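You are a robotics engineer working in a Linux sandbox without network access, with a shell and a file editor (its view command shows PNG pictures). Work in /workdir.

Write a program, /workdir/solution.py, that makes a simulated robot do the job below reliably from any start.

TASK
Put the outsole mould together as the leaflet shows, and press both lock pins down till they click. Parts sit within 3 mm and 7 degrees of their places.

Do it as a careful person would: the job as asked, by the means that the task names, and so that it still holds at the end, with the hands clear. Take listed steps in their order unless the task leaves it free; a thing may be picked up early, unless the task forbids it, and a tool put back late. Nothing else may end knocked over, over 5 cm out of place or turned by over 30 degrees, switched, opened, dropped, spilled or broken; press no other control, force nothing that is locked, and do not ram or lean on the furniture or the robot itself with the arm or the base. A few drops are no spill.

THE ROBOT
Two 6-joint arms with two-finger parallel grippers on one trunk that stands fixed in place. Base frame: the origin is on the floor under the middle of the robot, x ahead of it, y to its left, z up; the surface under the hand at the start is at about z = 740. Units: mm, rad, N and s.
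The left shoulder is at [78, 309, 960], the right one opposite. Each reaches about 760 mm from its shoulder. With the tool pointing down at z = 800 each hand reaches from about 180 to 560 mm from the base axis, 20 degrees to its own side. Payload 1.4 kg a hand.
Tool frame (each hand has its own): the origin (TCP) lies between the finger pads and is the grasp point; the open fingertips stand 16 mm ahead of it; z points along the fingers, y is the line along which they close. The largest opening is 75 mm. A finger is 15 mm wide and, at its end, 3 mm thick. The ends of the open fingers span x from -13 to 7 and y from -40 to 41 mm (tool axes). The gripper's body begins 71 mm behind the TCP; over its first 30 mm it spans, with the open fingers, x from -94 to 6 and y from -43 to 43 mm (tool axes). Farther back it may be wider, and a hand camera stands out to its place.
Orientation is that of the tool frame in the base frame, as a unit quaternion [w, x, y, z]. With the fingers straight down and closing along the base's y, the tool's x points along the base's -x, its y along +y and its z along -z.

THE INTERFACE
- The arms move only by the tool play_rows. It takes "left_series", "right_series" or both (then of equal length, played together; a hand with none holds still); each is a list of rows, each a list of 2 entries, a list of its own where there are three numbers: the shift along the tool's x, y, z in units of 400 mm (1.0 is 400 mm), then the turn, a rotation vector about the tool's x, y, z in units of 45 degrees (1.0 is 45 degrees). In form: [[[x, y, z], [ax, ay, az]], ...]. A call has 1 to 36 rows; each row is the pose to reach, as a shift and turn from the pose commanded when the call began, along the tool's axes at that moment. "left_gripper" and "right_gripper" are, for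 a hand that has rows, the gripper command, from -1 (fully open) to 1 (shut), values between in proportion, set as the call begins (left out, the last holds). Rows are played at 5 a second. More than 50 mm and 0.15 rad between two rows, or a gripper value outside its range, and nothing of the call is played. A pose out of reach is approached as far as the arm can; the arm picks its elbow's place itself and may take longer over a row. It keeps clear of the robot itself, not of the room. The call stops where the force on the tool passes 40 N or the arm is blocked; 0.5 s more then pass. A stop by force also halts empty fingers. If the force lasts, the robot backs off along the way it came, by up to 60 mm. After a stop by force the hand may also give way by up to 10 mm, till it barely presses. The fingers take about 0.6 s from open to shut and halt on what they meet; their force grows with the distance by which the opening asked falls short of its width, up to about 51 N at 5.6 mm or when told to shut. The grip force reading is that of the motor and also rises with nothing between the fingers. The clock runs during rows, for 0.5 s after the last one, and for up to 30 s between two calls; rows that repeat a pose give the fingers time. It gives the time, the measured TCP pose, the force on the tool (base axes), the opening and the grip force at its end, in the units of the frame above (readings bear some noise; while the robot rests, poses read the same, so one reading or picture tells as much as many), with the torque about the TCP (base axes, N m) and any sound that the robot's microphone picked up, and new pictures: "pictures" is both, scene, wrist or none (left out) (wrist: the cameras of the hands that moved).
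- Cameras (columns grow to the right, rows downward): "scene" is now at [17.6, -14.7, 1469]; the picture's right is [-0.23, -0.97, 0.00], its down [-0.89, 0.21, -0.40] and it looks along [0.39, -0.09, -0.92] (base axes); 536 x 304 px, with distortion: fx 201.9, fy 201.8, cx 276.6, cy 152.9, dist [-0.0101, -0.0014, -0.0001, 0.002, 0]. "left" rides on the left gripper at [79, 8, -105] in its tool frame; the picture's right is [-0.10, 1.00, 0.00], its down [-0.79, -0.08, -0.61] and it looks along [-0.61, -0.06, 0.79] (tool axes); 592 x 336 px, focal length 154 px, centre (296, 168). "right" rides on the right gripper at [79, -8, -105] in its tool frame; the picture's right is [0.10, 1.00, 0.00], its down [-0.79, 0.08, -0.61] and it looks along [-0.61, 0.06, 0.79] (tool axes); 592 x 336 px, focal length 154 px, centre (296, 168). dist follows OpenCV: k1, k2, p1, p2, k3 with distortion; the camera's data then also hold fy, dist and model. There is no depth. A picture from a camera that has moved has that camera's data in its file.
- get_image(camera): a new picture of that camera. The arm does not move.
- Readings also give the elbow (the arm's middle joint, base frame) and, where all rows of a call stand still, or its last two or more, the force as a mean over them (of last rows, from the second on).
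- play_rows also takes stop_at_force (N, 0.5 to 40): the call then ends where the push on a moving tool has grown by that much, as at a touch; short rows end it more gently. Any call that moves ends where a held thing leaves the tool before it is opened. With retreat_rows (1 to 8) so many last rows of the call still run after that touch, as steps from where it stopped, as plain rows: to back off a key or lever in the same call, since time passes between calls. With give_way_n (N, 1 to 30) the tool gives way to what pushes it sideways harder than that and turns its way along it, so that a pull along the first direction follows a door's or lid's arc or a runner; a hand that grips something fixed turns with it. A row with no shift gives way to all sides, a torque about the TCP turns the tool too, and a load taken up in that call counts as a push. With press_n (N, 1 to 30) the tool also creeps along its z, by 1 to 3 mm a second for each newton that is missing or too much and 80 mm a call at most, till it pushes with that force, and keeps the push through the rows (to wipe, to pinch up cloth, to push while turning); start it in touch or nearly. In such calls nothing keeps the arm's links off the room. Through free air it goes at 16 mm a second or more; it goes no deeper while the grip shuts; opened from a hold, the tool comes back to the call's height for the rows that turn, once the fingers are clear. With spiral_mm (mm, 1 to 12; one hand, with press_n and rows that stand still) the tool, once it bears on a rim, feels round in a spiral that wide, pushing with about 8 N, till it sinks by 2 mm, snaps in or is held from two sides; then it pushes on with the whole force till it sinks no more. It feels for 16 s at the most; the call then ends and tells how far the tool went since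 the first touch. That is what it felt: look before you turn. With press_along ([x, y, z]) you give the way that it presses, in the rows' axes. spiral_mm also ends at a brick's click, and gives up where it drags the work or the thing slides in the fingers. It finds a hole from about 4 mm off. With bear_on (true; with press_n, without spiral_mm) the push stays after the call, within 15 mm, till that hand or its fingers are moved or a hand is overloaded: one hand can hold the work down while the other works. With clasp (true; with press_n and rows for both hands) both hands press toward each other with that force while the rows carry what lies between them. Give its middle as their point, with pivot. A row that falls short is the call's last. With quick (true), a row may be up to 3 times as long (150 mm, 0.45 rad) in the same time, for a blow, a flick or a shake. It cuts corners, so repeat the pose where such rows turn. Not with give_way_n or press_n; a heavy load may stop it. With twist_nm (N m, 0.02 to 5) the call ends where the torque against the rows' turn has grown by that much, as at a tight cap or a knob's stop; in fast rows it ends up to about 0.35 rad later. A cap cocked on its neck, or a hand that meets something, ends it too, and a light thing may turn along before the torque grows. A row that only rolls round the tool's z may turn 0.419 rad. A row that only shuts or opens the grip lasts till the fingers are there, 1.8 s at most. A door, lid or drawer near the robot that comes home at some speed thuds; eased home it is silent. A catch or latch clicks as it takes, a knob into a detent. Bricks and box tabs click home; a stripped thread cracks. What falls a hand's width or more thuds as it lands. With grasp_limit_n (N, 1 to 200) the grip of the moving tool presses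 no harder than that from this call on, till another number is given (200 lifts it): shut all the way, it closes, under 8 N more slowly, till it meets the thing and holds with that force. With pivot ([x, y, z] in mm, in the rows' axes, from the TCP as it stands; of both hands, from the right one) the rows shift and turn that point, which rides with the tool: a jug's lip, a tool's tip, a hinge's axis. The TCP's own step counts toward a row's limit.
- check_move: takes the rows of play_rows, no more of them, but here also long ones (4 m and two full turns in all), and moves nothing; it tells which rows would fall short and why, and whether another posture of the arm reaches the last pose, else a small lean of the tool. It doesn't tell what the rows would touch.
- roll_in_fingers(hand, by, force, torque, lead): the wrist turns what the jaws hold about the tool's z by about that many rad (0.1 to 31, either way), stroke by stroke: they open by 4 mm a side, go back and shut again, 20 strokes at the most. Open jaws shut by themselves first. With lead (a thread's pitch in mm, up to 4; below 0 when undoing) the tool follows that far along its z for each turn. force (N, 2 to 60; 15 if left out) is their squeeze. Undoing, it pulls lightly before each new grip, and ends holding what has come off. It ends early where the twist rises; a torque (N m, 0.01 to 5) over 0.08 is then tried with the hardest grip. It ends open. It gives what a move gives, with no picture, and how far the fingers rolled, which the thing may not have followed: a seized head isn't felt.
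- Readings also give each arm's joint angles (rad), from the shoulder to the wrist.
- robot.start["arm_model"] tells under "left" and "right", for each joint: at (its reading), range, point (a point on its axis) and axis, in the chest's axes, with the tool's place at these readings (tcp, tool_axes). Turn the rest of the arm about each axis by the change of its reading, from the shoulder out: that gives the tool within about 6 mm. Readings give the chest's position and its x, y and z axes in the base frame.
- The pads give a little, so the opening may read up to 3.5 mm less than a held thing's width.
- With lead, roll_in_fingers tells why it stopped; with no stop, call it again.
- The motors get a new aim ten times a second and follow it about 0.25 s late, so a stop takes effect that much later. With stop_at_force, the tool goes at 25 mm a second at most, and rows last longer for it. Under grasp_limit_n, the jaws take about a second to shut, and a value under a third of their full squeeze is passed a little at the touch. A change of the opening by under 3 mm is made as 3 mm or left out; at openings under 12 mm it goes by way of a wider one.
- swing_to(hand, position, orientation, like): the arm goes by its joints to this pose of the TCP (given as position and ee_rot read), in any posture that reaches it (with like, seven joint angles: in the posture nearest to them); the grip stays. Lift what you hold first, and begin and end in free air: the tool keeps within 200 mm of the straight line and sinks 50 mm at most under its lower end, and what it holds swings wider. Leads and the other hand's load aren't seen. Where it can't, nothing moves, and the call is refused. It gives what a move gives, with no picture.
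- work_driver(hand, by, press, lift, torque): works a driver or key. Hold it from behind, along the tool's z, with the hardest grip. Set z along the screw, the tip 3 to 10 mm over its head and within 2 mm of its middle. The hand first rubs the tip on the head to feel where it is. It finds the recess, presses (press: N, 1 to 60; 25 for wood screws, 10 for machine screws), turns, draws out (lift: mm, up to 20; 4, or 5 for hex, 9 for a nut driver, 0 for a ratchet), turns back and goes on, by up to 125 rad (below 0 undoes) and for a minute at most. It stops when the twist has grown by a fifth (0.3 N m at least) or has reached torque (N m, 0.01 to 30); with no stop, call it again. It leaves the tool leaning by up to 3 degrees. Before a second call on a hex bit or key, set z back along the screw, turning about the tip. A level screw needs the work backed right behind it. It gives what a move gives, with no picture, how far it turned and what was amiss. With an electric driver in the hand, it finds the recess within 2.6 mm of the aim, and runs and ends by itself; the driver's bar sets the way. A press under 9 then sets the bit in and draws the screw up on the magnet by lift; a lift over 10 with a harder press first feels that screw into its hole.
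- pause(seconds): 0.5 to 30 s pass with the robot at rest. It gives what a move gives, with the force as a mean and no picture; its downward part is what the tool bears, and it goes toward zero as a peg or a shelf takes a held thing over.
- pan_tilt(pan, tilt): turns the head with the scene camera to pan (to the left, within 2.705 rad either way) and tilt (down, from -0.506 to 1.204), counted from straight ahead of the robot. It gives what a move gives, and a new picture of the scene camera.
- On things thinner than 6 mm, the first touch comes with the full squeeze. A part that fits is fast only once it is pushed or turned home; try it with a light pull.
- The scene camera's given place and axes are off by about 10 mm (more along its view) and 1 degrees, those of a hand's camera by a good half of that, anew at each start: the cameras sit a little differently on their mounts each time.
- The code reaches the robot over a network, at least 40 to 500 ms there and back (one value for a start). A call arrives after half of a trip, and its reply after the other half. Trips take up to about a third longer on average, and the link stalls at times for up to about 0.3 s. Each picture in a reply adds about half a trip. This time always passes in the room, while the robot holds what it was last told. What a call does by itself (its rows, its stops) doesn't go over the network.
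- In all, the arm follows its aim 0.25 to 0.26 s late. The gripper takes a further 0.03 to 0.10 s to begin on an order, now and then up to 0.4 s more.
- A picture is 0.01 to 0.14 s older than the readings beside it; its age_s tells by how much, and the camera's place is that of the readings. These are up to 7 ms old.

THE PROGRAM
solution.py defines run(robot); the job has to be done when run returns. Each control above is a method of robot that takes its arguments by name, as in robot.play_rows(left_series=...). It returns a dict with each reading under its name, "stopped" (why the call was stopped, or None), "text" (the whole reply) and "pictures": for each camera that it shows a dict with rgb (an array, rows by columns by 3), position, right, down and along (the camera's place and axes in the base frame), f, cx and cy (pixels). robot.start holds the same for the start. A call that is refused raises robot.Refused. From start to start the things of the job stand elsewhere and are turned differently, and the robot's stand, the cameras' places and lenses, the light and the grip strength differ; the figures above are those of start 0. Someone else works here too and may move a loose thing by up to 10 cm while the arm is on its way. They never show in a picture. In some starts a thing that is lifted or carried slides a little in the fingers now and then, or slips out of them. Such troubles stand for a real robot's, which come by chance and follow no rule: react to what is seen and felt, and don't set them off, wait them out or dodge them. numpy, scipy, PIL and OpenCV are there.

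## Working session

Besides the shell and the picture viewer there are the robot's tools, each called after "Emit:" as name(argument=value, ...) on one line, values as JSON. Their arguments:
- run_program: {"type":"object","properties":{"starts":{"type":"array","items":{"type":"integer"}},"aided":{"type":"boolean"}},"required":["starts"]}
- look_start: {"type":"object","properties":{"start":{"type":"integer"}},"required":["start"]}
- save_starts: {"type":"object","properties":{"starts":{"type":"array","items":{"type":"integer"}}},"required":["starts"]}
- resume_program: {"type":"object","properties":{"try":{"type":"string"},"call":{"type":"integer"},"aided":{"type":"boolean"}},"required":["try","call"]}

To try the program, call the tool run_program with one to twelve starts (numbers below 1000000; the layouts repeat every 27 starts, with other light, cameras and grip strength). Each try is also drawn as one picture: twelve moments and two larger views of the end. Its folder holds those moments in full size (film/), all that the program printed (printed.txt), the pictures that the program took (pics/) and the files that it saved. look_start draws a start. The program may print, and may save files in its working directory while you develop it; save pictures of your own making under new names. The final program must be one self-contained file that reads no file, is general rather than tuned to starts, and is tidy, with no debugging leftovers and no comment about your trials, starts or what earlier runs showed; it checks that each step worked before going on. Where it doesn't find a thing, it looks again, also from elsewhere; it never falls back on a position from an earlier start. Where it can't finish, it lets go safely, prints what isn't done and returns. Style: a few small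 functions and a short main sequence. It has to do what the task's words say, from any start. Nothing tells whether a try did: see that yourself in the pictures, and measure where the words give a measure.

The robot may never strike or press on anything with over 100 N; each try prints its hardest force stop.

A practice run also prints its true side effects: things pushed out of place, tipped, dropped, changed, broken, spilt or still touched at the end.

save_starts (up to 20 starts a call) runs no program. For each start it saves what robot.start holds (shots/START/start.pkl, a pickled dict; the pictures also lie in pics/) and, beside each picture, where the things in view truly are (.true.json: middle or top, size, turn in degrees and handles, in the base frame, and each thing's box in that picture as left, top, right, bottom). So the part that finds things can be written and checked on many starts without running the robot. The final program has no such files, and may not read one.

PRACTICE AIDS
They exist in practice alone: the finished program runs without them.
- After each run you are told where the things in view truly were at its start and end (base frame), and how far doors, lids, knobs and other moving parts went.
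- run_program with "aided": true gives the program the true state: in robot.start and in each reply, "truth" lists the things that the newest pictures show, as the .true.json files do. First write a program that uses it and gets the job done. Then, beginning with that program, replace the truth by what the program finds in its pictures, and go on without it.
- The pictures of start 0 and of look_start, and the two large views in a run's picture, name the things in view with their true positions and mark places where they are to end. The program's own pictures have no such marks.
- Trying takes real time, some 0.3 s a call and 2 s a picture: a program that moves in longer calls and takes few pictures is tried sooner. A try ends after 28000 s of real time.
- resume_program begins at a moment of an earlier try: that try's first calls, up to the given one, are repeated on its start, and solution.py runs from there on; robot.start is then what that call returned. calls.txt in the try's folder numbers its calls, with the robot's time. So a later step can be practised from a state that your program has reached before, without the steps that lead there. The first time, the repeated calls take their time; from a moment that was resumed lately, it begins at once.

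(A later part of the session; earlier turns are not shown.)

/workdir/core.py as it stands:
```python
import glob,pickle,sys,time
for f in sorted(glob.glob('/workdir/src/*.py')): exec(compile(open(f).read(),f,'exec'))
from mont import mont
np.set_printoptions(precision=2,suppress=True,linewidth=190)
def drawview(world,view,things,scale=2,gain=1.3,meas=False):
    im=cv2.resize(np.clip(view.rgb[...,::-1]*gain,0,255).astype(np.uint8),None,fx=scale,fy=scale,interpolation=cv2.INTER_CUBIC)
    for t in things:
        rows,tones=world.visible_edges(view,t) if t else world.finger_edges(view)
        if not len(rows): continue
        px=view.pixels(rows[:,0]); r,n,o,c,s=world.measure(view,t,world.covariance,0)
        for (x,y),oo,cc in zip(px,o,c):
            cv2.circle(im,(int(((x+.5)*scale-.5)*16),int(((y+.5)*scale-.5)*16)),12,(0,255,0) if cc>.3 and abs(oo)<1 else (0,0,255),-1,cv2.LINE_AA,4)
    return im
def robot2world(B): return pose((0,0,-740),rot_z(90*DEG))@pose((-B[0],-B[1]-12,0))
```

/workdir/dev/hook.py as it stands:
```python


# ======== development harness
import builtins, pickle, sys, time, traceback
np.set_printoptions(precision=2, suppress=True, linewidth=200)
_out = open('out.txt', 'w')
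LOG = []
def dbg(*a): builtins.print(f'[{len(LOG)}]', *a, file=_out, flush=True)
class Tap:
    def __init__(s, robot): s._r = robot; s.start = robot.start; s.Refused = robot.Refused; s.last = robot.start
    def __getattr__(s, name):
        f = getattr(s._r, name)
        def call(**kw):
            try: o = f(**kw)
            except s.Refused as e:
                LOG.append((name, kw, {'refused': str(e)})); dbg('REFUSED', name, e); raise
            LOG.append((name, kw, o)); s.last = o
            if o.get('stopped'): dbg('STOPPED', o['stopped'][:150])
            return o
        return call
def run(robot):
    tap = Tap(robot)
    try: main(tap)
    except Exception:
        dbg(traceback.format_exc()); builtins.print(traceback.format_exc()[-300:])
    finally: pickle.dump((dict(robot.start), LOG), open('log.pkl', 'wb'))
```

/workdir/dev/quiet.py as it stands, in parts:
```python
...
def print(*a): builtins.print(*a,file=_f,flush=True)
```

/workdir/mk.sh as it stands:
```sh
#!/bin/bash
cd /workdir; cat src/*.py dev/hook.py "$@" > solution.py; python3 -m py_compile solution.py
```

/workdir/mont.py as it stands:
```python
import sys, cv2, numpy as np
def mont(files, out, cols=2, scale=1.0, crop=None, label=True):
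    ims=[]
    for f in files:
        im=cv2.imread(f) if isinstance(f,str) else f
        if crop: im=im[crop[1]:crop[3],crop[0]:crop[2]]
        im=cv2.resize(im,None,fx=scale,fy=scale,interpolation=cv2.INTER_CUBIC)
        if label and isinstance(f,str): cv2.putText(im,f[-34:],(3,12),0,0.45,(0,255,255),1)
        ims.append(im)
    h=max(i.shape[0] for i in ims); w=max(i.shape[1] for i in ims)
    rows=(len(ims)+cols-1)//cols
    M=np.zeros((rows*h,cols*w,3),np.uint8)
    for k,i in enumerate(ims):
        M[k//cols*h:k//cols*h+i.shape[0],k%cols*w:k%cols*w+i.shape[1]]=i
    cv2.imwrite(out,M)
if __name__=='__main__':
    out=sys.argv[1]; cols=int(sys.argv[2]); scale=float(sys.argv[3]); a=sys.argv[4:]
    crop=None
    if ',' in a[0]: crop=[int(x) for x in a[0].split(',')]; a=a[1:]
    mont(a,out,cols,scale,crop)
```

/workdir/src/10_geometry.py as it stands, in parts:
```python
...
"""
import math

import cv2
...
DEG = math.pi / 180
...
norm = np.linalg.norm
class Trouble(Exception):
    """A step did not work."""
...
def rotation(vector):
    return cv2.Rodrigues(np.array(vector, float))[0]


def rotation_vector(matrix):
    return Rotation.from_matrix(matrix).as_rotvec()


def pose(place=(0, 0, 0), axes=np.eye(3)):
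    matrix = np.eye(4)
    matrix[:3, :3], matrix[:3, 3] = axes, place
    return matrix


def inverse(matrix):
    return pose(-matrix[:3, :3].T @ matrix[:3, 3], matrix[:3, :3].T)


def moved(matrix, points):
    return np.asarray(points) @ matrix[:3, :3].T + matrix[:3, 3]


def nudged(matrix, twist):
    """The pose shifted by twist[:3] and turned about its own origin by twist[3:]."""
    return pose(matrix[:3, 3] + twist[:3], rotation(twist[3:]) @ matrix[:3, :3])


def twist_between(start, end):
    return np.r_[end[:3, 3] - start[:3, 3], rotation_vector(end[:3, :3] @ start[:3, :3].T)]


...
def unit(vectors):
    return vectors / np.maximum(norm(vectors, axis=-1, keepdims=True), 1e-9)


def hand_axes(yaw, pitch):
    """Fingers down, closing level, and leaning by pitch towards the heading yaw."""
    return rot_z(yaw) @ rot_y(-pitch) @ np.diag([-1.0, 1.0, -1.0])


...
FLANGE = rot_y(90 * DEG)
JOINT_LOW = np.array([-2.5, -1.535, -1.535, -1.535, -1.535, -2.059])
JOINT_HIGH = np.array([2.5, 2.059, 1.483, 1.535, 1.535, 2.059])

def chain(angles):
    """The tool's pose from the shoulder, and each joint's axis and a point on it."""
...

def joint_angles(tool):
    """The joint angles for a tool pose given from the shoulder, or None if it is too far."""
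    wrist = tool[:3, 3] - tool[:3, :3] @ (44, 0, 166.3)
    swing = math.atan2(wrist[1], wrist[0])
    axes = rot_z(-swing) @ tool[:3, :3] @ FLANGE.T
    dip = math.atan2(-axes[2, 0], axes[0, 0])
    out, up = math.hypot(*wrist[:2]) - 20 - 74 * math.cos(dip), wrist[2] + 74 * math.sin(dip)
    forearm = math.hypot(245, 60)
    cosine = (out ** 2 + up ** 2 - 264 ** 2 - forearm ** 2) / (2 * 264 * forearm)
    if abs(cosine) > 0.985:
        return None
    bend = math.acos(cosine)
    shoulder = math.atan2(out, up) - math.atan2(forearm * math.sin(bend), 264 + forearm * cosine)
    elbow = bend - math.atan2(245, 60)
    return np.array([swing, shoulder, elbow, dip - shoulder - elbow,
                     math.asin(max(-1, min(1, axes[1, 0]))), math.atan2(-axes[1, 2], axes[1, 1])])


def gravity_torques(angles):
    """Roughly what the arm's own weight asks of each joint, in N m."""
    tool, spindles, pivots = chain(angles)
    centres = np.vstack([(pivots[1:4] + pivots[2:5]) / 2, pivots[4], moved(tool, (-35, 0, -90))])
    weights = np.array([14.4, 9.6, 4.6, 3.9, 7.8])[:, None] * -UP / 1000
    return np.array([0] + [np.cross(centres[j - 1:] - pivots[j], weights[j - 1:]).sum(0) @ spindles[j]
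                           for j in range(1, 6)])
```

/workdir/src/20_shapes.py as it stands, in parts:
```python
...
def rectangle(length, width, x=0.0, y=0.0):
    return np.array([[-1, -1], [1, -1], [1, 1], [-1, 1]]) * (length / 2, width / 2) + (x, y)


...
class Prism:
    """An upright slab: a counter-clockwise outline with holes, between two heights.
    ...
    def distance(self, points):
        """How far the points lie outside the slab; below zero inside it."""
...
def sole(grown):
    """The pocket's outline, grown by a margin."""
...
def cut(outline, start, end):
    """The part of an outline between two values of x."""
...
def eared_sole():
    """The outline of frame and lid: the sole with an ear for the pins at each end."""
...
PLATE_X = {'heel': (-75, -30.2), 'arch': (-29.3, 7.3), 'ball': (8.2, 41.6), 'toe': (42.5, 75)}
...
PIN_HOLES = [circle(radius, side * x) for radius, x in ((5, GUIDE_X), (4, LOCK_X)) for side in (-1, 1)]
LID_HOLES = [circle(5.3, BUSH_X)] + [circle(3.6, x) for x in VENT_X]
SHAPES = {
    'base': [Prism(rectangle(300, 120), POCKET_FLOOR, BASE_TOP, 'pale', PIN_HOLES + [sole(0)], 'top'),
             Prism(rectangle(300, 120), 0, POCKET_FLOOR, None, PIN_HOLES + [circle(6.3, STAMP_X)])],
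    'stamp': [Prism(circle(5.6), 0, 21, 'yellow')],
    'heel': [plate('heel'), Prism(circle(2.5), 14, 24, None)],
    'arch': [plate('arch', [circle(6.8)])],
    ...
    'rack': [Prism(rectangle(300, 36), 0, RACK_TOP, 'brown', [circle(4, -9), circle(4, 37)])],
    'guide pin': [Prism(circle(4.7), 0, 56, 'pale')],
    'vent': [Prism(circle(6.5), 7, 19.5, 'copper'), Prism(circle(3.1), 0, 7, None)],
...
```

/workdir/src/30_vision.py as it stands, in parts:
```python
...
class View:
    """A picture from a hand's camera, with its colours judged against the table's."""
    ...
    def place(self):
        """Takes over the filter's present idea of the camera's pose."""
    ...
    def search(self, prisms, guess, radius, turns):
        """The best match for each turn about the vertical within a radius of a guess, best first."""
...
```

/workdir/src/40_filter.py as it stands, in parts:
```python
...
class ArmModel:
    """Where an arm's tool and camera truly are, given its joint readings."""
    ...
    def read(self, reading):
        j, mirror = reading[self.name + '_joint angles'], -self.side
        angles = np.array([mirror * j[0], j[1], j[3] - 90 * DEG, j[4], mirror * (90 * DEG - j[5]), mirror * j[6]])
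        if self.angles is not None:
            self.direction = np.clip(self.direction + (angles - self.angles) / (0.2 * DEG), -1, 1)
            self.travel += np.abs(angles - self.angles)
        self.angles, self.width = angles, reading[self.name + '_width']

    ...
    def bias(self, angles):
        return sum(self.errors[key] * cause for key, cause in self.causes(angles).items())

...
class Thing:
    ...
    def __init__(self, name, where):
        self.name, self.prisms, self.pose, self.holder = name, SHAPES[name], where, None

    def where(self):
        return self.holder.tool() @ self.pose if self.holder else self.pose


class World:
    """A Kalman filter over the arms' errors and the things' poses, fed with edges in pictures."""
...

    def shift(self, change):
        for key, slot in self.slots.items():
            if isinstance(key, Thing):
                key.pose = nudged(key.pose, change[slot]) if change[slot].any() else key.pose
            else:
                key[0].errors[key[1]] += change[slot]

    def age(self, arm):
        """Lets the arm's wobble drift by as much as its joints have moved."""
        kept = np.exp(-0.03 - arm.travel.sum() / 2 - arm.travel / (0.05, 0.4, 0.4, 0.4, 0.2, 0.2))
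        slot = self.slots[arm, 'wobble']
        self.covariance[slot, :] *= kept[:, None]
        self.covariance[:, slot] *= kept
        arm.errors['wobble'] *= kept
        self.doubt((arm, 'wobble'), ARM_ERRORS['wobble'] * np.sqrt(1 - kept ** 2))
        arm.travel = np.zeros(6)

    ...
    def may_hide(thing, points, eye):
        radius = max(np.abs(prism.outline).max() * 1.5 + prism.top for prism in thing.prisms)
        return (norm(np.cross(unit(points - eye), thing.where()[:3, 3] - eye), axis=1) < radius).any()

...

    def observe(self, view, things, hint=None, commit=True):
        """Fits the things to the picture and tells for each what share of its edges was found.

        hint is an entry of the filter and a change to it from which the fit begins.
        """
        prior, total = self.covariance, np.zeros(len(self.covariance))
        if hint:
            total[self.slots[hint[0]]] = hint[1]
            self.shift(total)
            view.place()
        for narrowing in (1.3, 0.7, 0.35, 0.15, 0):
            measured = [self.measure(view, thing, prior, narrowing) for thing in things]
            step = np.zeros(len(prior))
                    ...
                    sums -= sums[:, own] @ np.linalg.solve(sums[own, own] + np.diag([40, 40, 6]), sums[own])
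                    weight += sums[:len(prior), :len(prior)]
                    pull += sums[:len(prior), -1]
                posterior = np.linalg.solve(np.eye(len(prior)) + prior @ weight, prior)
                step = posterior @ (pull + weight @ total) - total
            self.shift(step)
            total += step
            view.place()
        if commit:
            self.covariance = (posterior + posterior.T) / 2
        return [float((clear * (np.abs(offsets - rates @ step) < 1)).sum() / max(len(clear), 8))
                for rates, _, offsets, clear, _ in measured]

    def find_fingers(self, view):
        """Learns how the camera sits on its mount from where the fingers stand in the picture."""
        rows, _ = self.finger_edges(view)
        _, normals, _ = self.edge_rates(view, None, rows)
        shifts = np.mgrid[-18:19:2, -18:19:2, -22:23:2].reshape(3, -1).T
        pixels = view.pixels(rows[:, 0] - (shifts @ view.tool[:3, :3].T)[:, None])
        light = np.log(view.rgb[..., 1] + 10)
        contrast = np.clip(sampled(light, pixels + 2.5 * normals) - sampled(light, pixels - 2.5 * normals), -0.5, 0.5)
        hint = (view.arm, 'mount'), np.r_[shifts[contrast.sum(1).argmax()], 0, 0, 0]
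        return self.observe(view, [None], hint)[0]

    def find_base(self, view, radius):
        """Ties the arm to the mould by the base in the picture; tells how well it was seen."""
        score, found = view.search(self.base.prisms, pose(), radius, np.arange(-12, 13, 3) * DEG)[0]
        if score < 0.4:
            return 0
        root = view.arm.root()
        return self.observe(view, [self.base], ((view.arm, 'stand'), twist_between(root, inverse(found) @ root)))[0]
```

```bash
cd /workdir && python3 - <<'E'
from core import *
st,L=pickle.load(open('runs/012_start8/log.pkl','rb'))
a=ArmModel('right',st)
print(L[1][2]['right_joint angles'],L[1][2]['right_position'],L[1][2]['right_ee_rot'],L[1][2]['chest position'])
aim=None
for n,kw,o in L[:34]:
    a.read(o); T=a.shoulder@chain(a.angles)[0]
    if n=='swing_to':
        q=kw['orientation']; aim=pose(kw['position'],Rotation.from_quat([*q[1:],q[0]]).as_matrix())
    elif n=='play_rows':
        r=kw['right_series'][-1]; aim=aim@pose(np.array(r[0])*400,rotation(np.array(r[1])*45*DEG))
    qa=joint_angles(inverse(a.shoulder)@aim)
    print(n[:5],o['t'],'fk-pos',T[:3,3]-o['right_position'],'q',np.round(a.angles*1e3,1),'lag',np.round((qa-a.angles)*1e3,1),o['right_wrist_force'])
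E
```

```text
[0.487, 0.836, 0.0, 1.164, 1.138, 1.574, 0.138] [429.6, -98.1, 849.2] [0.002, -0.174, 0.985, -0.001] [-0.0, -0.2, 959.9]
swing 1.2 fk-pos [0.01 0.04 0.51] q [ 485.   820.  -392.8 1150.     3.8  143. ] lag [ -3.3  17.9 -20.3  -4.1  -3.8 -10.4] [-6.5, -2.8, -1.0]
play_ 3.8 fk-pos [-0.21 -0.05 -0.08] q [ 487.   836.  -406.8 1138.    -3.2  138. ] lag [ 1.  19.8 -5.   3.8 10.2  2.5] [0.5, -1.1, 0.7]
play_ 6.5 fk-pos [-0.19 -0.47  0.12] q [ 483.   840.  -418.8 1152.     3.8  133. ] lag [ 1.6 22.5 -7.9  1.6  6.4  4. ] [-1.0, -0.6, 1.6]
play_ 9.2 fk-pos [ 0.06 -0.12 -0.27] q [ 483.   845.  -425.8 1150.    -2.2  134. ] lag [ 2.1 20.3 -3.9  1.4  8.6  4.4] [-0.1, 0.3, 1.8]
play_ 11.9 fk-pos [-0.09 -0.18 -0.12] q [ 483.   841.  -416.8 1147.     1.8  134. ] lag [ 2.7 22.1 -8.8  4.2  6.8  4.9] [-1.0, -1.9, 1.8]
play_ 13.3 fk-pos [ 0.08 -0.24 -0.1 ] q [ 483.   853.  -416.8 1141.     1.8  134. ] lag [ 3.2 16.3 -1.7 -3.7  5.   5.4] [-1.8, -0.8, 1.0]
play_ 14.6 fk-pos [-0.46 -0.44 -0.39] q [ 483.   859.  -409.8 1126.     1.8  134. ] lag [ 3.2 15.2  2.8 -5.   5.   5.4] [1.4, 0.5, 1.3]
play_ 16.0 fk-pos [-0.27 -0.29 -0.11] q [ 485.   871.  -388.8 1091.     1.8  134. ] lag [ 1.2 13.8  3.2 -2.1  5.   5.4] [4.6, 1.1, 1.2]
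pause 19.7 fk-pos [0.16 0.11 0.4 ] q [ 485.   871.  -385.8 1089.     1.8  134. ] lag [ 1.2 13.8  0.2 -0.1  5.   5.4] [0.6, 0.6, 0.8]
play_ 23.4 fk-pos [0.42 0.08 0.35] q [ 478.   838.  -408.8 1145.    -0.2  129. ] lag [ 4.  10.7  9.6 -8.8  7.2  5.4] [-0.7, 0.0, 0.8]
play_ 27.0 fk-pos [-0.04  0.23 -0.07] q [ 478.   836.  -402.8 1138.     1.8  126. ] lag [ 3.5 10.5  3.2 -2.5  5.4  7.8] [-2.7, -1.9, 0.6]
play_ 30.5 fk-pos [ 0.2  -0.22  0.42] q [ 478.   827.  -406.8 1140.    -3.2  134. ] lag [ 3.  19.2  0.8  1.7  8.6  2.3] [0.0, -0.1, 1.5]
play_ 33.9 fk-pos [-0.12 -0.17 -0.04] q [ 478.   836.  -406.8 1145.     1.8  127. ] lag [ 2.4 19.  -1.5  0.9  6.8  3.7] [0.7, -0.1, 0.5]
play_ 35.2 fk-pos [-0.03 -0.03  0.45] q [ 478.   846.  -402.8 1136.     1.8  127. ] lag [ 1.9 13.3  4.1 -7.4  5.   5.1] [-0.3, -0.8, 0.8]
play_ 36.5 fk-pos [ 0.18  0.14 -0.03] q [ 478.   852.  -394.8 1119.     1.8  127. ] lag [ 1.9 12.2  7.5 -6.8  5.   5.1] [0.0, -1.2, 1.8]
play_ 37.9 fk-pos [ 0.04 -0.08 -0.28] q [ 478.   864.  -374.8 1087.     1.8  129. ] lag [ 1.9 11.1  8.7 -6.8  5.   3.1] [0.8, -0.5, 2.0]
pause 41.6 fk-pos [-0.09 -0.3   0.11] q [ 478.   864.  -374.8 1089.     1.8  129. ] lag [ 1.9 11.1  8.7 -8.8  5.   3.1] [0.3, 0.1, 2.0]
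play_ 45.2 fk-pos [-0.08 -0.02 -0.22] q [ 483.   841.  -416.8 1147.     1.8  133. ] lag [ 3.1 17.   0.9 -3.4  5.2  5.6] [-1.3, -0.4, 1.4]
play_ 48.3 fk-pos [0.12 0.06 0.25] q [ 483.   846.  -430.8 1157.    -3.2  134. ] lag [ 1.8 16.1  5.9 -8.8  8.4  4.1] [0.5, 0.1, 1.2]
play_ 51.4 fk-pos [0.08 0.37 0.32] q [ 482.   846.  -422.8 1145.     1.8  133. ] lag [ 1.4 15.1  2.8 -2.2  6.6  3.7] [0.1, -0.8, 1.8]
play_ 54.7 fk-pos [-0.43  0.29 -0.47] q [ 482.   850.  -430.8 1159.    -2.2  131. ] lag [ 1.1 10.2  7.8 -9.6  8.8  5.3] [-0.2, 0.4, 1.0]
play_ 56.0 fk-pos [ 0.22 -0.18  0.31] q [ 480.   853.  -416.8 1134.     3.8  134. ] lag [ 2.7  6.7 10.8 -8.6  5.   3.9] [1.2, 0.9, 0.1]
play_ 57.4 fk-pos [-0.62  0.18 -0.21] q [ 482.   855.  -404.8 1121.     3.8  134. ] lag [  0.7   9.5  10.4 -12.    5.    3.9] [-1.5, -1.1, 1.2]
play_ 58.7 fk-pos [ 0.05 -0.11  0.05] q [ 480.   864.  -385.8 1087.     3.8  134. ] lag [  2.7  11.1  12.9 -10.    5.    3.9] [1.3, 0.4, 2.2]
pause 62.5 fk-pos [ 0.35 -0.11  0.25] q [ 480.   864.  -385.8 1087.     3.8  134. ] lag [  2.7  11.1  12.9 -10.    5.    3.9] [0.2, 0.7, 1.7]
swing 63.6 fk-pos [-0.38  0.01 -0.06] q [ 494.   860.  -362.8  510.  -174.2  264. ] lag [  3.3 -17.   10.4 -16.   -8.8   3.4] [-0.7, -1.6, 0.2]
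play_ 66.1 fk-pos [-0.63  0.48 -0.31] q [ 503.   840.  -341.8  490.  -183.2  271. ] lag [ 1.1 14.8  1.5 -4.5  6.   4.4] [-2.1, -1.6, -0.2]
play_ 68.9 fk-pos [ 0.08 -0.35 -0.15] q [ 496.   840.  -345.8  487.  -183.2  264. ] lag [ 4.7 16.6 -3.   1.9  4.9  9.8] [-5.0, -3.5, 1.1]
play_ 71.6 fk-pos [-0.18  0.32  0.01] q [ 501.   834.  -347.8  496.  -185.2  272. ] lag [ 3.4 24.4 -5.5 -0.6  5.9  7.1] [-3.8, -1.9, 1.8]
play_ 74.4 fk-pos [ 0.62 -0.05  0.8 ] q [ 499.   850.  -352.8  492.  -185.2  271. ] lag [ 4.  16.2 -3.   0.8  6.9  5.5] [-2.1, -1.3, 0.9]
play_ 75.7 fk-pos [ 0.11 -0.54 -0.06] q [ 501.   852.  -350.8  492.  -185.2  271. ] lag [  2.6  11.8   7.5 -13.5   7.8   3.9] [3.0, 1.3, 1.2]
play_ 77.0 fk-pos [-0.26  0.48 -0.67] q [ 503.   859.  -350.8  482.  -185.2  272. ] lag [  0.6  11.   17.  -19.1   7.8   2.9] [-0.4, -0.1, 2.2]
play_ 78.4 fk-pos [0.03 0.01 0.21] q [ 503.   871.  -331.8  452.  -185.2  272. ] lag [  0.6  12.1  15.4 -19.7   7.8   2.9] [0.9, 0.4, 1.8]
pause 82.1 fk-pos [0.23 0.01 0.51] q [ 503.   871.  -331.8  452.  -185.2  272. ] lag [  0.6  12.1  15.4 -19.7   7.8   2.9] [0.3, -0.9, 1.2]
```

```bash
cd /workdir && cat > t9.py <<'E'
from core import *
bases=sorted(set([(550,-88),(500,112),(600,-88),(500,62),(550,-38),(450,12),(550,12),(550,62),(550,112),(450,62),(450,-88),(500,-38),(450,-38),(600,12),(600,112)]))
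def ok(h,B,T,m=.06):
    sh=pose((60,300*(1 if h=='left' else -1),960)); q=joint_angles(inverse(robot2world(B)@sh)@T)
    return q is not None and ((q>JOINT_LOW+m)&(q<JOINT_HIGH-m)).all() and q[2]>-1.0
def rng(h,B,p,yaws,ps=range(-50,61,5)):
    out=[]
    for y in yaws:
        g=[t for t in ps if all(ok(h,B,pose(np.array(p)+(0,0,dz),hand_axes(y*DEG,t*DEG))) for dz in (0,30))]
        if g: out.append(f'{y}:{g[0]}..{g[-1]}')
    return ' '.join(out) or '-'
for B in bases:
    print(B)
    for h in ('right','left'):
        print('  ',h,'ball side',rng(h,B,(29,0,45),(0,180)),'| arch x',rng(h,B,(-11,0,45),(90,-90)),'| toe x',rng(h,B,(58,0,45),(90,-90)),'| frame',rng(h,B,(-20,0,60),(0,180)),
          '| pin+',rng(h,B,(120,0,78),range(-180,180,15),[60,-48]).count(':'),'pin-',rng(h,B,(-120,0,78),range(-180,180,15),[60,-48]).count(':'))
E
python3 t9.py
```

```text
(450, -88)
   right ball side 0:-50..5 180:-25..60 | arch x 90:-5..60 | toe x 90:-10..60 | frame 0:-50..-10 180:-10..60 | pin+ 17 pin- 14
   left ball side 0:25..60 | arch x 90:20..60 | toe x 90:35..60 | frame 0:15..60 | pin+ 8 pin- 16
(450, -38)
   right ball side 0:-50..-10 180:-10..60 | arch x 90:0..60 | toe x 90:-5..60 | frame 180:0..60 | pin+ 17 pin- 11
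   left ball side 0:15..60 | arch x 90:5..60 | toe x 90:20..60 | frame 0:5..60 | pin+ 10 pin- 17
(450, 12)
   right ball side 180:0..60 | arch x 90:10..60 | toe x 90:0..60 | frame 180:15..60 | pin+ 17 pin- 10
   left ball side 0:5..60 | arch x 90:0..60 | toe x 90:10..60 | frame 0:-10..60 180:-50..-15 | pin+ 11 pin- 17
(450, 62)
   right ball side 180:15..60 | arch x 90:20..60 | toe x 90:10..60 | frame 180:25..60 | pin+ 16 pin- 8
   left ball side 0:-10..60 180:-50..-15 | arch x 90:-5..60 | toe x 90:0..60 | frame 0:-20..60 180:-50..5 | pin+ 14 pin- 17
(500, -38)
   right ball side 0:-50..-5 180:5..60 | arch x 90:15..60 | toe x 90:5..60 | frame 0:-40..-30 180:20..60 | pin+ 17 pin- 10
   left ball side 0:30..60 | arch x 90:20..60 | toe x 90:35..60 | frame 0:20..60 | pin+ 7 pin- 15
(500, 62)
   right ball side 180:30..60 | arch x 90:35..60 | toe x 90:20..60 | frame 180:40..60 | pin+ 15 pin- 6
   left ball side 0:10..60 180:-50..-5 | arch x 90:5..60 | toe x 90:15..60 | frame 0:-5..60 180:-50..10 | pin+ 12 pin- 17
(500, 112)
   right ball side 180:40..60 | arch x 90:45..60 | toe x 90:30..60 | frame 180:50..60 | pin+ 12 pin- 3
   left ball side 0:-5..60 180:-50..10 | arch x 90:0..60 | toe x 90:5..60 | frame 0:-15..60 180:-50..20 | pin+ 12 pin- 16
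(550, -88)
   right ball side 0:-50..5 180:20..60 | arch x 90:20..60 | toe x 90:10..60 | frame 0:-50..-10 180:30..60 | pin+ 15 pin- 8
   left ball side 0:60..60 | arch x 90:40..60 | toe x 90:55..60 | frame 0:50..60 | pin+ 3 pin- 12
(550, -38)
   right ball side 0:-50..-10 180:30..60 | arch x 90:25..60 | toe x 90:15..60 | frame 0:-50..-20 180:40..60 | pin+ 15 pin- 8
   left ball side 0:50..60 | arch x 90:30..60 | toe x 90:45..60 | frame 0:40..60 180:-45..-20 | pin+ 6 pin- 12
(550, 12)
   right ball side 0:-50..-20 180:40..60 | arch x 90:35..60 | toe x 90:25..60 | frame 180:50..60 | pin+ 12 pin- 6
   left ball side 0:40..60 180:-45..-20 | arch x 90:25..60 | toe x 90:35..60 | frame 0:30..60 180:-50..-10 | pin+ 8 pin- 15
(550, 62)
   right ball side 180:45..60 | arch x 90:45..60 | toe x 90:30..60 | frame 180:55..60 | pin+ 12 pin- 3
   left ball side 0:30..60 180:-50..-10 | arch x 90:15..60 | toe x 90:25..60 | frame 0:20..60 180:-50..0 | pin+ 8 pin- 15
(550, 112)
   right ball side 180:55..60 | arch x 90:55..60 | toe x 90:40..60 | frame - | pin+ 10 pin- 0
   left ball side 0:20..60 180:-50..0 | arch x 90:10..60 | toe x 90:20..60 | frame 0:10..60 180:-50..10 | pin+ 11 pin- 16
(600, -88)
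   right ball side - | arch x 90:30..60 | toe x 90:25..60 | frame - | pin+ 12 pin- 7
   left ball side - | arch x 90:50..60 | toe x - | frame - | pin+ 0 pin- 8
(600, 12)
   right ball side - | arch x 90:45..60 | toe x 90:35..60 | frame - | pin+ 10 pin- 3
   left ball side - | arch x 90:35..60 | toe x 90:45..60 | frame - | pin+ 6 pin- 11
(600, 112)
   right ball side - | arch x - | toe x 90:50..60 | frame - | pin+ 7 pin- 0
   left ball side - | arch x 90:25..60 | toe x 90:30..60 | frame - | pin+ 8 pin- 12
```

```bash
cd /workdir && cat >> t9.py <<'E'
print()
for B in [(600,-88),(600,-38),(600,12),(600,62),(600,112),(550,12)]:
    print(B)
    for h,s in (('right',1),('left',-1)):
        ys=[(180-d,-d) if s>0 else (d,180+d) for d in (0,5,10,15,20,30)]
        ys=[y for p in ys for y in p]
        print('  ',h,'ball',rng(h,B,(29,0,45),ys,range(-45,46,5)),'| toe',rng(h,B,(55,0,45),ys,range(-45,46,5)),'| frame',rng(h,B,(0,-30,62),ys,range(-45,46,5)))
E
python3 t9.py | tail -19
python3 - <<'E'
import sys; sys.path.insert(0,'/workdir')
from core import *
im=np.full((420,1100,3),255,np.uint8); f=lambda P:np.int32((P*(1,-1)*4+(550,210))*16)
for P,c in [(eared_sole(),(200,0,0)),(sole(0),(0,0,0))]+[(cut(sole(-.9),*PLATE_X[n]),(0,150,0)) for n in PLATE_X]+[(h,(0,0,200)) for h in PIN_HOLES+LID_HOLES]:
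    cv2.polylines(im,[f(P)],True,c,1,cv2.LINE_AA,4)
cv2.imwrite('/workdir/v/a.png',im)
E
```

```text
(600, -88)
   right ball 175:45..45 -5:-45..-30 170:40..45 -10:-45..-20 165:35..45 160:35..45 150:30..45 | toe 175:45..45 -5:-45..-30 170:40..45 -10:-45..-20 165:35..45 -15:-40..-20 160:30..45 150:30..45 | frame 180:40..45 0:-45..-20 175:35..45 -5:-45..-15 170:30..45 165:30..45 160:25..45 150:25..45
   left ball - | toe - | frame 20:45..45 30:45..45
(600, -38)
   right ball -5:-45..-35 170:45..45 165:40..45 160:40..45 150:35..45 | toe -5:-45..-35 170:40..45 -10:-40..-25 165:40..45 160:35..45 150:30..45 | frame 180:45..45 0:-45..-30 175:40..45 170:35..45 165:35..45 160:35..45 150:30..45
   left ball 30:45..45 | toe - | frame 10:45..45 15:40..45 20:40..45 30:35..45
(600, 12)
   right ball 165:45..45 160:45..45 150:40..45 | toe -5:-40..-40 170:45..45 165:45..45 160:40..45 150:35..45 | frame 170:45..45 165:40..45 160:40..45 150:35..45
   left ball 15:45..45 20:45..45 30:40..45 | toe 20:45..45 30:45..45 | frame 0:45..45 180:-45..-30 5:40..45 10:35..45 15:35..45 20:35..45 30:30..45
(600, 62)
   right ball 150:45..45 | toe 160:45..45 150:40..45 | frame 160:45..45 150:45..45
   left ball 185:-45..-35 10:45..45 15:40..45 20:40..45 30:35..45 | toe 15:45..45 20:40..45 30:40..45 | frame 0:40..45 180:-45..-20 5:35..45 185:-45..-15 10:30..45 15:30..45 20:25..45 30:25..45
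(600, 112)
   right ball - | toe - | frame -
   left ball 185:-45..-30 10:40..45 190:-45..-20 15:35..45 20:35..45 30:30..45 | toe 185:-45..-35 10:45..45 15:40..45 20:35..45 30:35..45 | frame 0:30..45 180:-45..-10 5:25..45 185:-45..-5 10:25..45 190:-45..-5 15:25..45 20:20..45 30:20..45
(550, 12)
   right ball 180:40..45 0:-45..-20 175:35..45 170:30..45 165:30..45 160:30..45 150:25..45 | toe 180:35..45 0:-45..-15 175:30..45 170:30..45 165:25..45 160:25..45 150:25..45 | frame 180:30..45 175:30..45 170:30..45 165:25..45 160:25..45 150:25..45
   left ball 0:40..45 180:-45..-20 5:35..45 10:35..45 15:30..45 20:30..45 30:30..45 | toe 0:45..45 5:40..45 10:35..45 15:35..45 20:35..45 30:30..45 | frame 0:20..45 180:-45..-10 5:20..45 10:20..45 15:20..45 20:20..45 30:20..45
```

View /workdir/v/a.png

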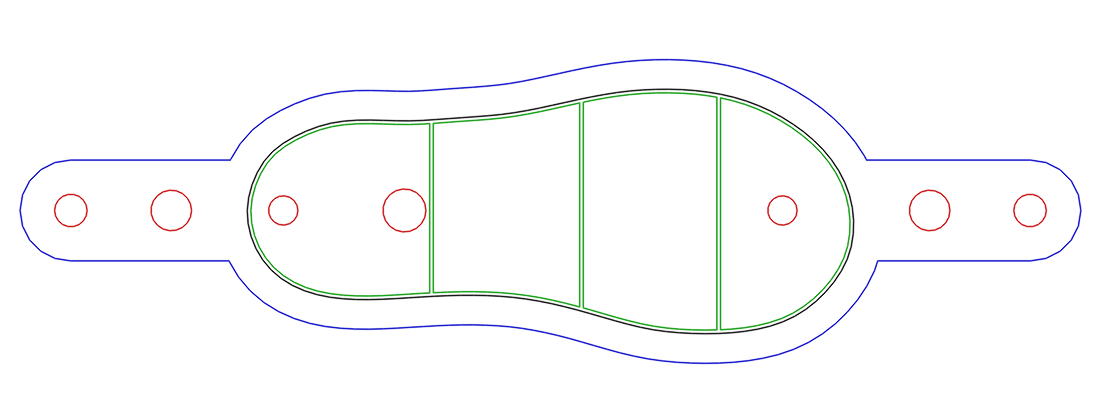

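```bash
cd /workdir && python3 - <<'E'
import re
p='src/10_geometry.py'; s=open(p).read()
a=s.index('def joint_angles'); b=s.index('def gravity_torques')
s=s[:a]+'''def joint_angles(tools):
    """The joint angles for tool poses given from the shoulder; not a number where they are too far."""
    x, y, up = np.moveaxis(tools[..., :3, 3] - tools[..., :3, :3] @ (44, 0, 166.3), -1, 0)
    swing, axes = np.arctan2(y, x), tools[..., :3, :3] @ FLANGE.T
    cos, sin = np.cos(swing)[..., None], np.sin(swing)[..., None]
    ahead, across = cos * axes[..., 0, :] + sin * axes[..., 1, :], cos * axes[..., 1, :] - sin * axes[..., 0, :]
    dip = np.arctan2(-axes[..., 2, 0], ahead[..., 0])
    out, up = np.hypot(x, y) - 20 - 74 * np.cos(dip), up + 74 * np.sin(dip)
    forearm = math.hypot(245, 60)
    cosine = (out ** 2 + up ** 2 - 264 ** 2 - forearm ** 2) / (2 * 264 * forearm)
    bend = np.arccos(np.where(np.abs(cosine) < 0.995, cosine, np.nan))
    shoulder = np.arctan2(out, up) - np.arctan2(forearm * np.sin(bend), 264 + forearm * cosine)
    elbow = bend - math.atan2(245, 60)
    return np.stack([swing, shoulder, elbow, dip - shoulder - elbow, np.arcsin(np.clip(across[..., 0], -1, 1)),
                     np.arctan2(-across[..., 2], across[..., 1])], -1)


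'''+s[b:]
open(p,'w').write(s)
E
python3 - <<'E'
import sys; sys.path.insert(0,'/workdir')
from core import *
q=np.array([.3,.8,-.4,1.1,.2,.5]); print(joint_angles(chain(q)[0])-q, joint_angles(np.array([chain(q)[0]]*3)).shape)
# hidden precision of the readings
st,L=pickle.load(open('/workdir/runs/012_start8/log.pkl','rb'))
a=ArmModel('right',st); Q=[]
for n,kw,o in L: Q.append(o['right_joint angles'])
Q=np.array(Q)
for j in (0,1,3,4,5,6): print(j,np.unique(np.round(Q[:,j]*1e3).astype(int))[:30])
print({k:(type(v),getattr(v,'shape',None)) for k,v in st['pictures']['right'].items()}); print(st['pictures']['right']['position'],st['pictures']['right']['along'])
print(st.keys())
E
```

```text
[-0.  0. -0.  0. -0. -0.] (3, 6)
0 [316 319 321 323 325 326 478 480 482 483 485 487 494 496 497 499 501 503]
1 [251 253 255 257 260 262 264 265 276 278 279 288 291 314 316 318 820 827 834 836 838 840 841 845 846 848 850 852 853 855]
3 [1140 1145 1148 1152 1154 1161 1162 1164 1166 1168 1176 1178 1182 1185 1196 1203 1208 1215 1216 1218 1220 1222 1223 1225 1227 1229 1239 1253 2201 2208]
4 [431 433 452 464 466 482 483 487 490 492 494 496 497 499 501 510 688 691 695 696 728 738 740 750 754 759 771 773 775 777]
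5 [1567 1569 1571 1573 1574 1705 1707 1709 1719 1745 1749 1751 1752 1754 1756 1759]
6 [-904 -897 -895 -894 -892 -890 -888 -887 -885 -883  126  127  129  131  133  134  138  143  264  265  267  269  271  272  274]
{'position': (<class 'numpy.ndarray'>, (3,)), 'right': (<class 'numpy.ndarray'>, (3,)), 'down': (<class 'numpy.ndarray'>, (3,)), 'along': (<class 'numpy.ndarray'>, (3,)), 'f': (<class 'float'>, None), 'cx': (<class 'float'>, None), 'cy': (<class 'float'>, None), 'age_s': (<class 'float'>, None), 'rgb': (<class 'numpy.ndarray'>, (336, 592, 3))}
[ 222.1 -145.4 1071. ] [ 0.6   0.06 -0.8 ]
dict_keys(['stopped', 'text', 't', 'left_position', 'left_ee_rot', 'left_wrist_force', 'left_torque', 'left_width', 'left_grasp_force', 'left_joint angles', 'left_elbow', 'right_position', 'right_ee_rot', 'right_wrist_force', 'right_torque', 'right_width', 'right_grasp_force', 'right_joint angles', 'right_elbow', 'chest position', 'chest axes', 'head pan, tilt', 'pictures', 'arm_model'])
```

```bash
cd /workdir && python3 - <<'E'
p='src/40_filter.py'; s=open(p).read()
s=s.replace("np.exp(-0.03 - arm.travel","np.exp(-0.06 - arm.travel")
s=s.replace('''    def shift(self, change):''','''    def remove(self, thing):
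        gone = self.slots.pop(thing)
        self.things.remove(thing)
        self.covariance = np.delete(np.delete(self.covariance, gone, 0), gone, 1)
        self.slots = {key: slice(6 * k, 6 * k + 6) for k, key in enumerate(self.slots)}

    def shift(self, change):''')
s=s.replace('''    def observe(self, view, things, hint=None, commit=True):
        """Fits the things to the picture and tells for each what share of its edges was found.

        hint is an entry of the filter and a change to it from which the fit begins.
        """''','''    def observe(self, view, things, hint=None, least=0.0):
        """Fits the things to the picture and tells for each what share of its edges was found.

        hint is an entry of the filter and a change to it from which the fit begins.
        The fit is taken back if the first thing's share is under least.
        """''')
a=s.index("        if commit:"); b=s.index("    def find_fingers")
s=s[:a]+'''        shares = [float((clear * (np.abs(offsets - rates @ step) < 1)).sum() / max(len(clear), 8))
                  for rates, _, offsets, clear, _ in measured]
        if shares[0] >= least:
            self.covariance = (posterior + posterior.T) / 2
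        else:
            self.shift(-total)
            view.place()
        return shares

'''+s[b:]
a=s.index("    def find_base")
s=s[:a]+'''    def find_base(self, view):
        """Ties the arm to the mould by the base in the picture; tells whether it was found."""
        found = view.search(self.base.prisms, pose(), 160, np.arange(-12, 13, 3) * DEG)[0][1]
        root = view.arm.root()
        hint = (view.arm, 'stand'), twist_between(root, inverse(found) @ root)
        return self.observe(view, [self.base], hint, least=0.55)[0] >= 0.55
'''
open(p,'w').write(s)
p='src/20_shapes.py'; s=open(p).read()
s=s.replace("""    'guide pin': [Prism""","""    'leaflet': [Prism(rectangle(420, 275, y=137.5), -3, 0, None)],
    'guide pin': [Prism""")
open(p,'w').write(s)
E
cat > src/50_arm.py <<'E'


# ---------------------------------------------------------------- moving an arm

STICKING = np.array([3, 13, 8, 7, 6, 5]) / 1000
LEVERS = np.array([450, 450, 350, 240, 170, 100])
OPEN = 75


class Arm(ArmModel):
    """Moves an arm in its joints' terms, leading each joint by what its friction holds back."""

    def __init__(self, robot, name):
        super().__init__(name, robot.start)
        self.robot, self.aim, self.load = robot, self.angles.copy(), None
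        self.rest = np.array([0.6 * self.side, 0, 0.3, 1.2, 0, 0])

    def solve(self, tools):
        """The joint readings at which the tool truly has these poses."""
        angles = joint_angles(inverse(self.root()) @ tools)
        return angles - self.bias(angles if angles.ndim == 1 else self.angles)

    def strain(self, tools):
        """How awkward these poses are for the arm; infinite where they are out of reach."""
        angles = self.solve(tools)
        room = np.nan_to_num(np.minimum(angles - JOINT_LOW, JOINT_HIGH - angles), nan=0)
        cost = (0.1 / np.maximum(room, 0.01)).sum(-1) + 0.7 * np.square(angles[..., 4:]).sum(-1)
        return np.where(room.min(-1) > 0.07, cost, np.inf)

    def play(self, aims, width=None, **options):
        """Plays rows through these joint aims."""
        while len(aims) > 36:
            self.play(aims[:36], width)
            aims = aims[36:]
        start = inverse(chain(self.aim)[0])
        steps = [start @ chain(aim)[0] for aim in aims]
        options[self.name + '_series'] = [[list(step[:3, 3] / 400), list(rotation_vector(step[:3, :3]) / (45 * DEG))]
                                          for step in steps]
        if width is not None:
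            options[self.name + '_gripper'] = float(np.clip(1 - 2 * width / OPEN, -1, 1))
        reply = self.robot.play_rows(**options)
        self.aim = np.array(aims[-1])
        self.read(reply)
        if reply['stopped'] or norm((self.aim - self.angles) * LEVERS) > 60:
            self.settle_aim()
            raise Trouble(f"the {self.name} arm was stopped: {reply['stopped']}")
        return reply

    def settle_aim(self):
        """Makes the pose at which the arm stands its commanded pose."""
        tool = self.shoulder @ chain(self.angles)[0]
        turn = np.roll(Rotation.from_matrix(tool[:3, :3]).as_quat(), 1)
        self.aim = self.angles
        self.read(self.robot.swing_to(hand=self.name, position=list(tool[:3, 3]), orientation=list(turn)))

    def sweep(self, start, end, step=35):
        """Joint aims that lead evenly from start to end."""
        poses = [chain(angles)[0] for angles in np.linspace(start, end, 5)]
        twists = np.array([twist_between(a, b) for a, b in zip(poses, poses[1:])])
        count = 4 * max(norm(twists[:, :3], axis=1).max() / step, norm(twists[:, 3:], axis=1).max() / 0.125)
        return list(np.linspace(start, end, int(count) + 2)[1:])

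    def line(self, start, end, step):
        """Joint aims that keep the tool on the straight line between two poses."""
        twist = twist_between(start, end)
        count = int(max(norm(twist[:3]) / step, norm(twist[3:]) / 0.07)) + 1
        aims = np.array([self.solve(nudged(start, twist * (k + 1) / count)) for k in range(count)])
        if np.isnan(aims).any():
            raise Trouble(f'a pose is beyond the {self.name} arm')
        return list(np.clip(aims, JOINT_LOW + 0.03, JOINT_HIGH - 0.03))

    def glide(self, tool, step=8, **options):
        """A short straight move, with the joints' friction made up for."""
        aims = self.line(self.tool(), tool, step)
        share = np.clip((aims[-1] - self.angles) * LEVERS / 0.6, -1, 1)
        lead = share * STICKING + (1 - np.abs(share)) * np.clip(self.aim - self.angles, -STICKING, STICKING)
        return self.play([aim + lead for aim in aims + aims[-1:]], **options)

    def grip(self, width, **options):
        return self.play([self.aim] * 5, width, **options)


# ---------------------------------------------------------------- keeping clear of things

def gripper_points(width):
    """Rows of a point on the hand, in the tool's frame, and the room that it needs."""
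    points = []
    for z in (16, 13, 9, 4, -3, -11, -22, -34, -45, -56):
        back = np.interp(z, (-56, -34, 13, 16), (-55, -42.6, -12.8, -8))
        thick = np.interp(z, (-50, -11, 14), (24, 7.4, 3.1))
        room = np.interp(z, (-56, 13), (6, 1))
        for x in np.linspace(back, 7, int((7 - back) / 8) + 2):
            points += [(x, side * (width / 2 + y), z, room) for side in (-1, 1) for y in (0, thick)]
    points += [(x, y, z, 8) for x in np.linspace(-94, 6, 8) for y in np.linspace(-43, 43, 7) for z in (-71, -101)]
    points += [(x, y, -105, 24) for x in (25, 50, 79) for y in (-14, 14)]
    return np.array(points + [(-44, 0, -135, 50), (-44, 0, -175, 60)])


def outline_points(thing, step=3):
    return np.vstack([np.c_[prism.outline[::step], np.full(len(prism.outline[::step]), z)]
                      for prism in thing.prisms for z in (prism.bottom, prism.top)])


def clearance(points, room, things):
    """The least spare room between these points and the table or any of the things."""
    least = (points[..., 2] - room).min()
    room = np.broadcast_to(room, points.shape[:-1])
    for thing in things:
        local = moved(inverse(thing.pose), points)
        near = (np.abs(local - thing.middle) < thing.extent + room[..., None] + 25).all(-1)
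        if near.any():
            least = min(least, *((prism.distance(local[near]) - room[near]).min() for prism in thing.prisms))
    return least


def hand_clearance(tools, width, things):
    points = gripper_points(width)
    return clearance(np.array([moved(tool, points[:, :3]) for tool in tools]), points[:, 3], things)
E
python3 - <<'E'
p='/workdir/src/40_filter.py'; s=open(p).read()
s=s.replace('''        self.name, self.prisms, self.pose, self.holder = name, SHAPES[name], where, None
''','''        self.name, self.prisms, self.pose, self.holder = name, SHAPES[name], where, None
        self.corners = np.vstack([np.c_[prism.outline, np.full(len(prism.outline), z)]
                                  for prism in self.prisms for z in (prism.bottom, prism.top)])
        self.middle = (self.corners.max(0) + self.corners.min(0)) / 2
        self.extent = self.corners.max(0) - self.middle
''')
s=s.replace('''        radius = max(np.abs(prism.outline).max() * 1.5 + prism.top for prism in thing.prisms)
        return (norm(np.cross(unit(points - eye), thing.where()[:3, 3] - eye), axis=1) < radius).any()''','''        middle = moved(thing.where(), thing.middle)
        return (norm(np.cross(unit(points - eye), middle - eye), axis=1) < norm(thing.extent)).any()''')
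open(p,'w').write(s)
p='/workdir/src/50_arm.py'; s=open(p).read()
a=s.index('def outline_points'); b=s.index('def clearance')
s=s[:a]+s[b:]
s=s.replace("import functools","")
s=s.replace("def gripper_points(width):","@functools.lru_cache(maxsize=None)\ndef gripper_points(width):").replace("points = gripper_points(width)","points = gripper_points(round(width))")
open(p,'w').write(s)
p='/workdir/src/10_geometry.py'; s=open(p).read()
s=s.replace("import math\n","import functools\nimport math\n")
s=s.replace("JOINT_LOW = np.array([-2.5, -1.535, -1.535,","JOINT_LOW = np.array([-1.5, -0.3, -1.15,").replace("JOINT_HIGH = np.array([2.5,","JOINT_HIGH = np.array([1.5,")
open(p,'w').write(s)
E
cat > dev/e3.py <<'E'
def main(robot):
    arms=[Arm(robot,'right'),Arm(robot,'left')]; W=World(arms)
    for a in arms:
        dbg(a.name,a.angles,a.tool()[:3,3])
        a.settle_aim(); dbg(robot.last['t'],(a.aim-a.angles)*1e3)
        a.play(a.sweep(a.aim,a.rest)); dbg(a.tool()[:3,3])
    for a in arms:
        def snap():
            o=a.play([a.aim],pictures='wrist'); W.age(a); return View(a,o['pictures'][a.name])
        def go(T): a.play(a.sweep(a.aim,a.solve(T)))
        s=a.side
        go(pose((-40*s,-100,240),hand_axes((90-15*s)*DEG,15*DEG)))
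        v=snap(); dbg('fingers',W.find_fingers(v),a.errors['mount'][:3]); dbg('base',W.find_base(v),a.errors['stand'][:3])
        for p,yaw,pitch in [((-30*s,-120,170),90-15*s,30),((-120*s,-60,150),90,15),((-250*s,-170,170),90,-10),((-250*s,0,170),90,25),((-380*s,-150,170),90+15*s,-10),((-380*s,0,170),90+10*s,25),((-30*s,-200,170),90-40*s,-5)]:
            T=pose(p,hand_axes(yaw*DEG,pitch*DEG)); c=a.strain(T)
            if not np.isfinite(c): dbg('skip',p); continue
            go(T); v=snap(); dbg(p,round(float(c),1),np.round(W.observe(v,[W.base,None]),2),a.errors['stand'][:3],a.errors['offset']/DEG)
        a.play(a.sweep(a.aim,a.rest))
E
./mk.sh dev/e3.py
```

```text
(no output)
```

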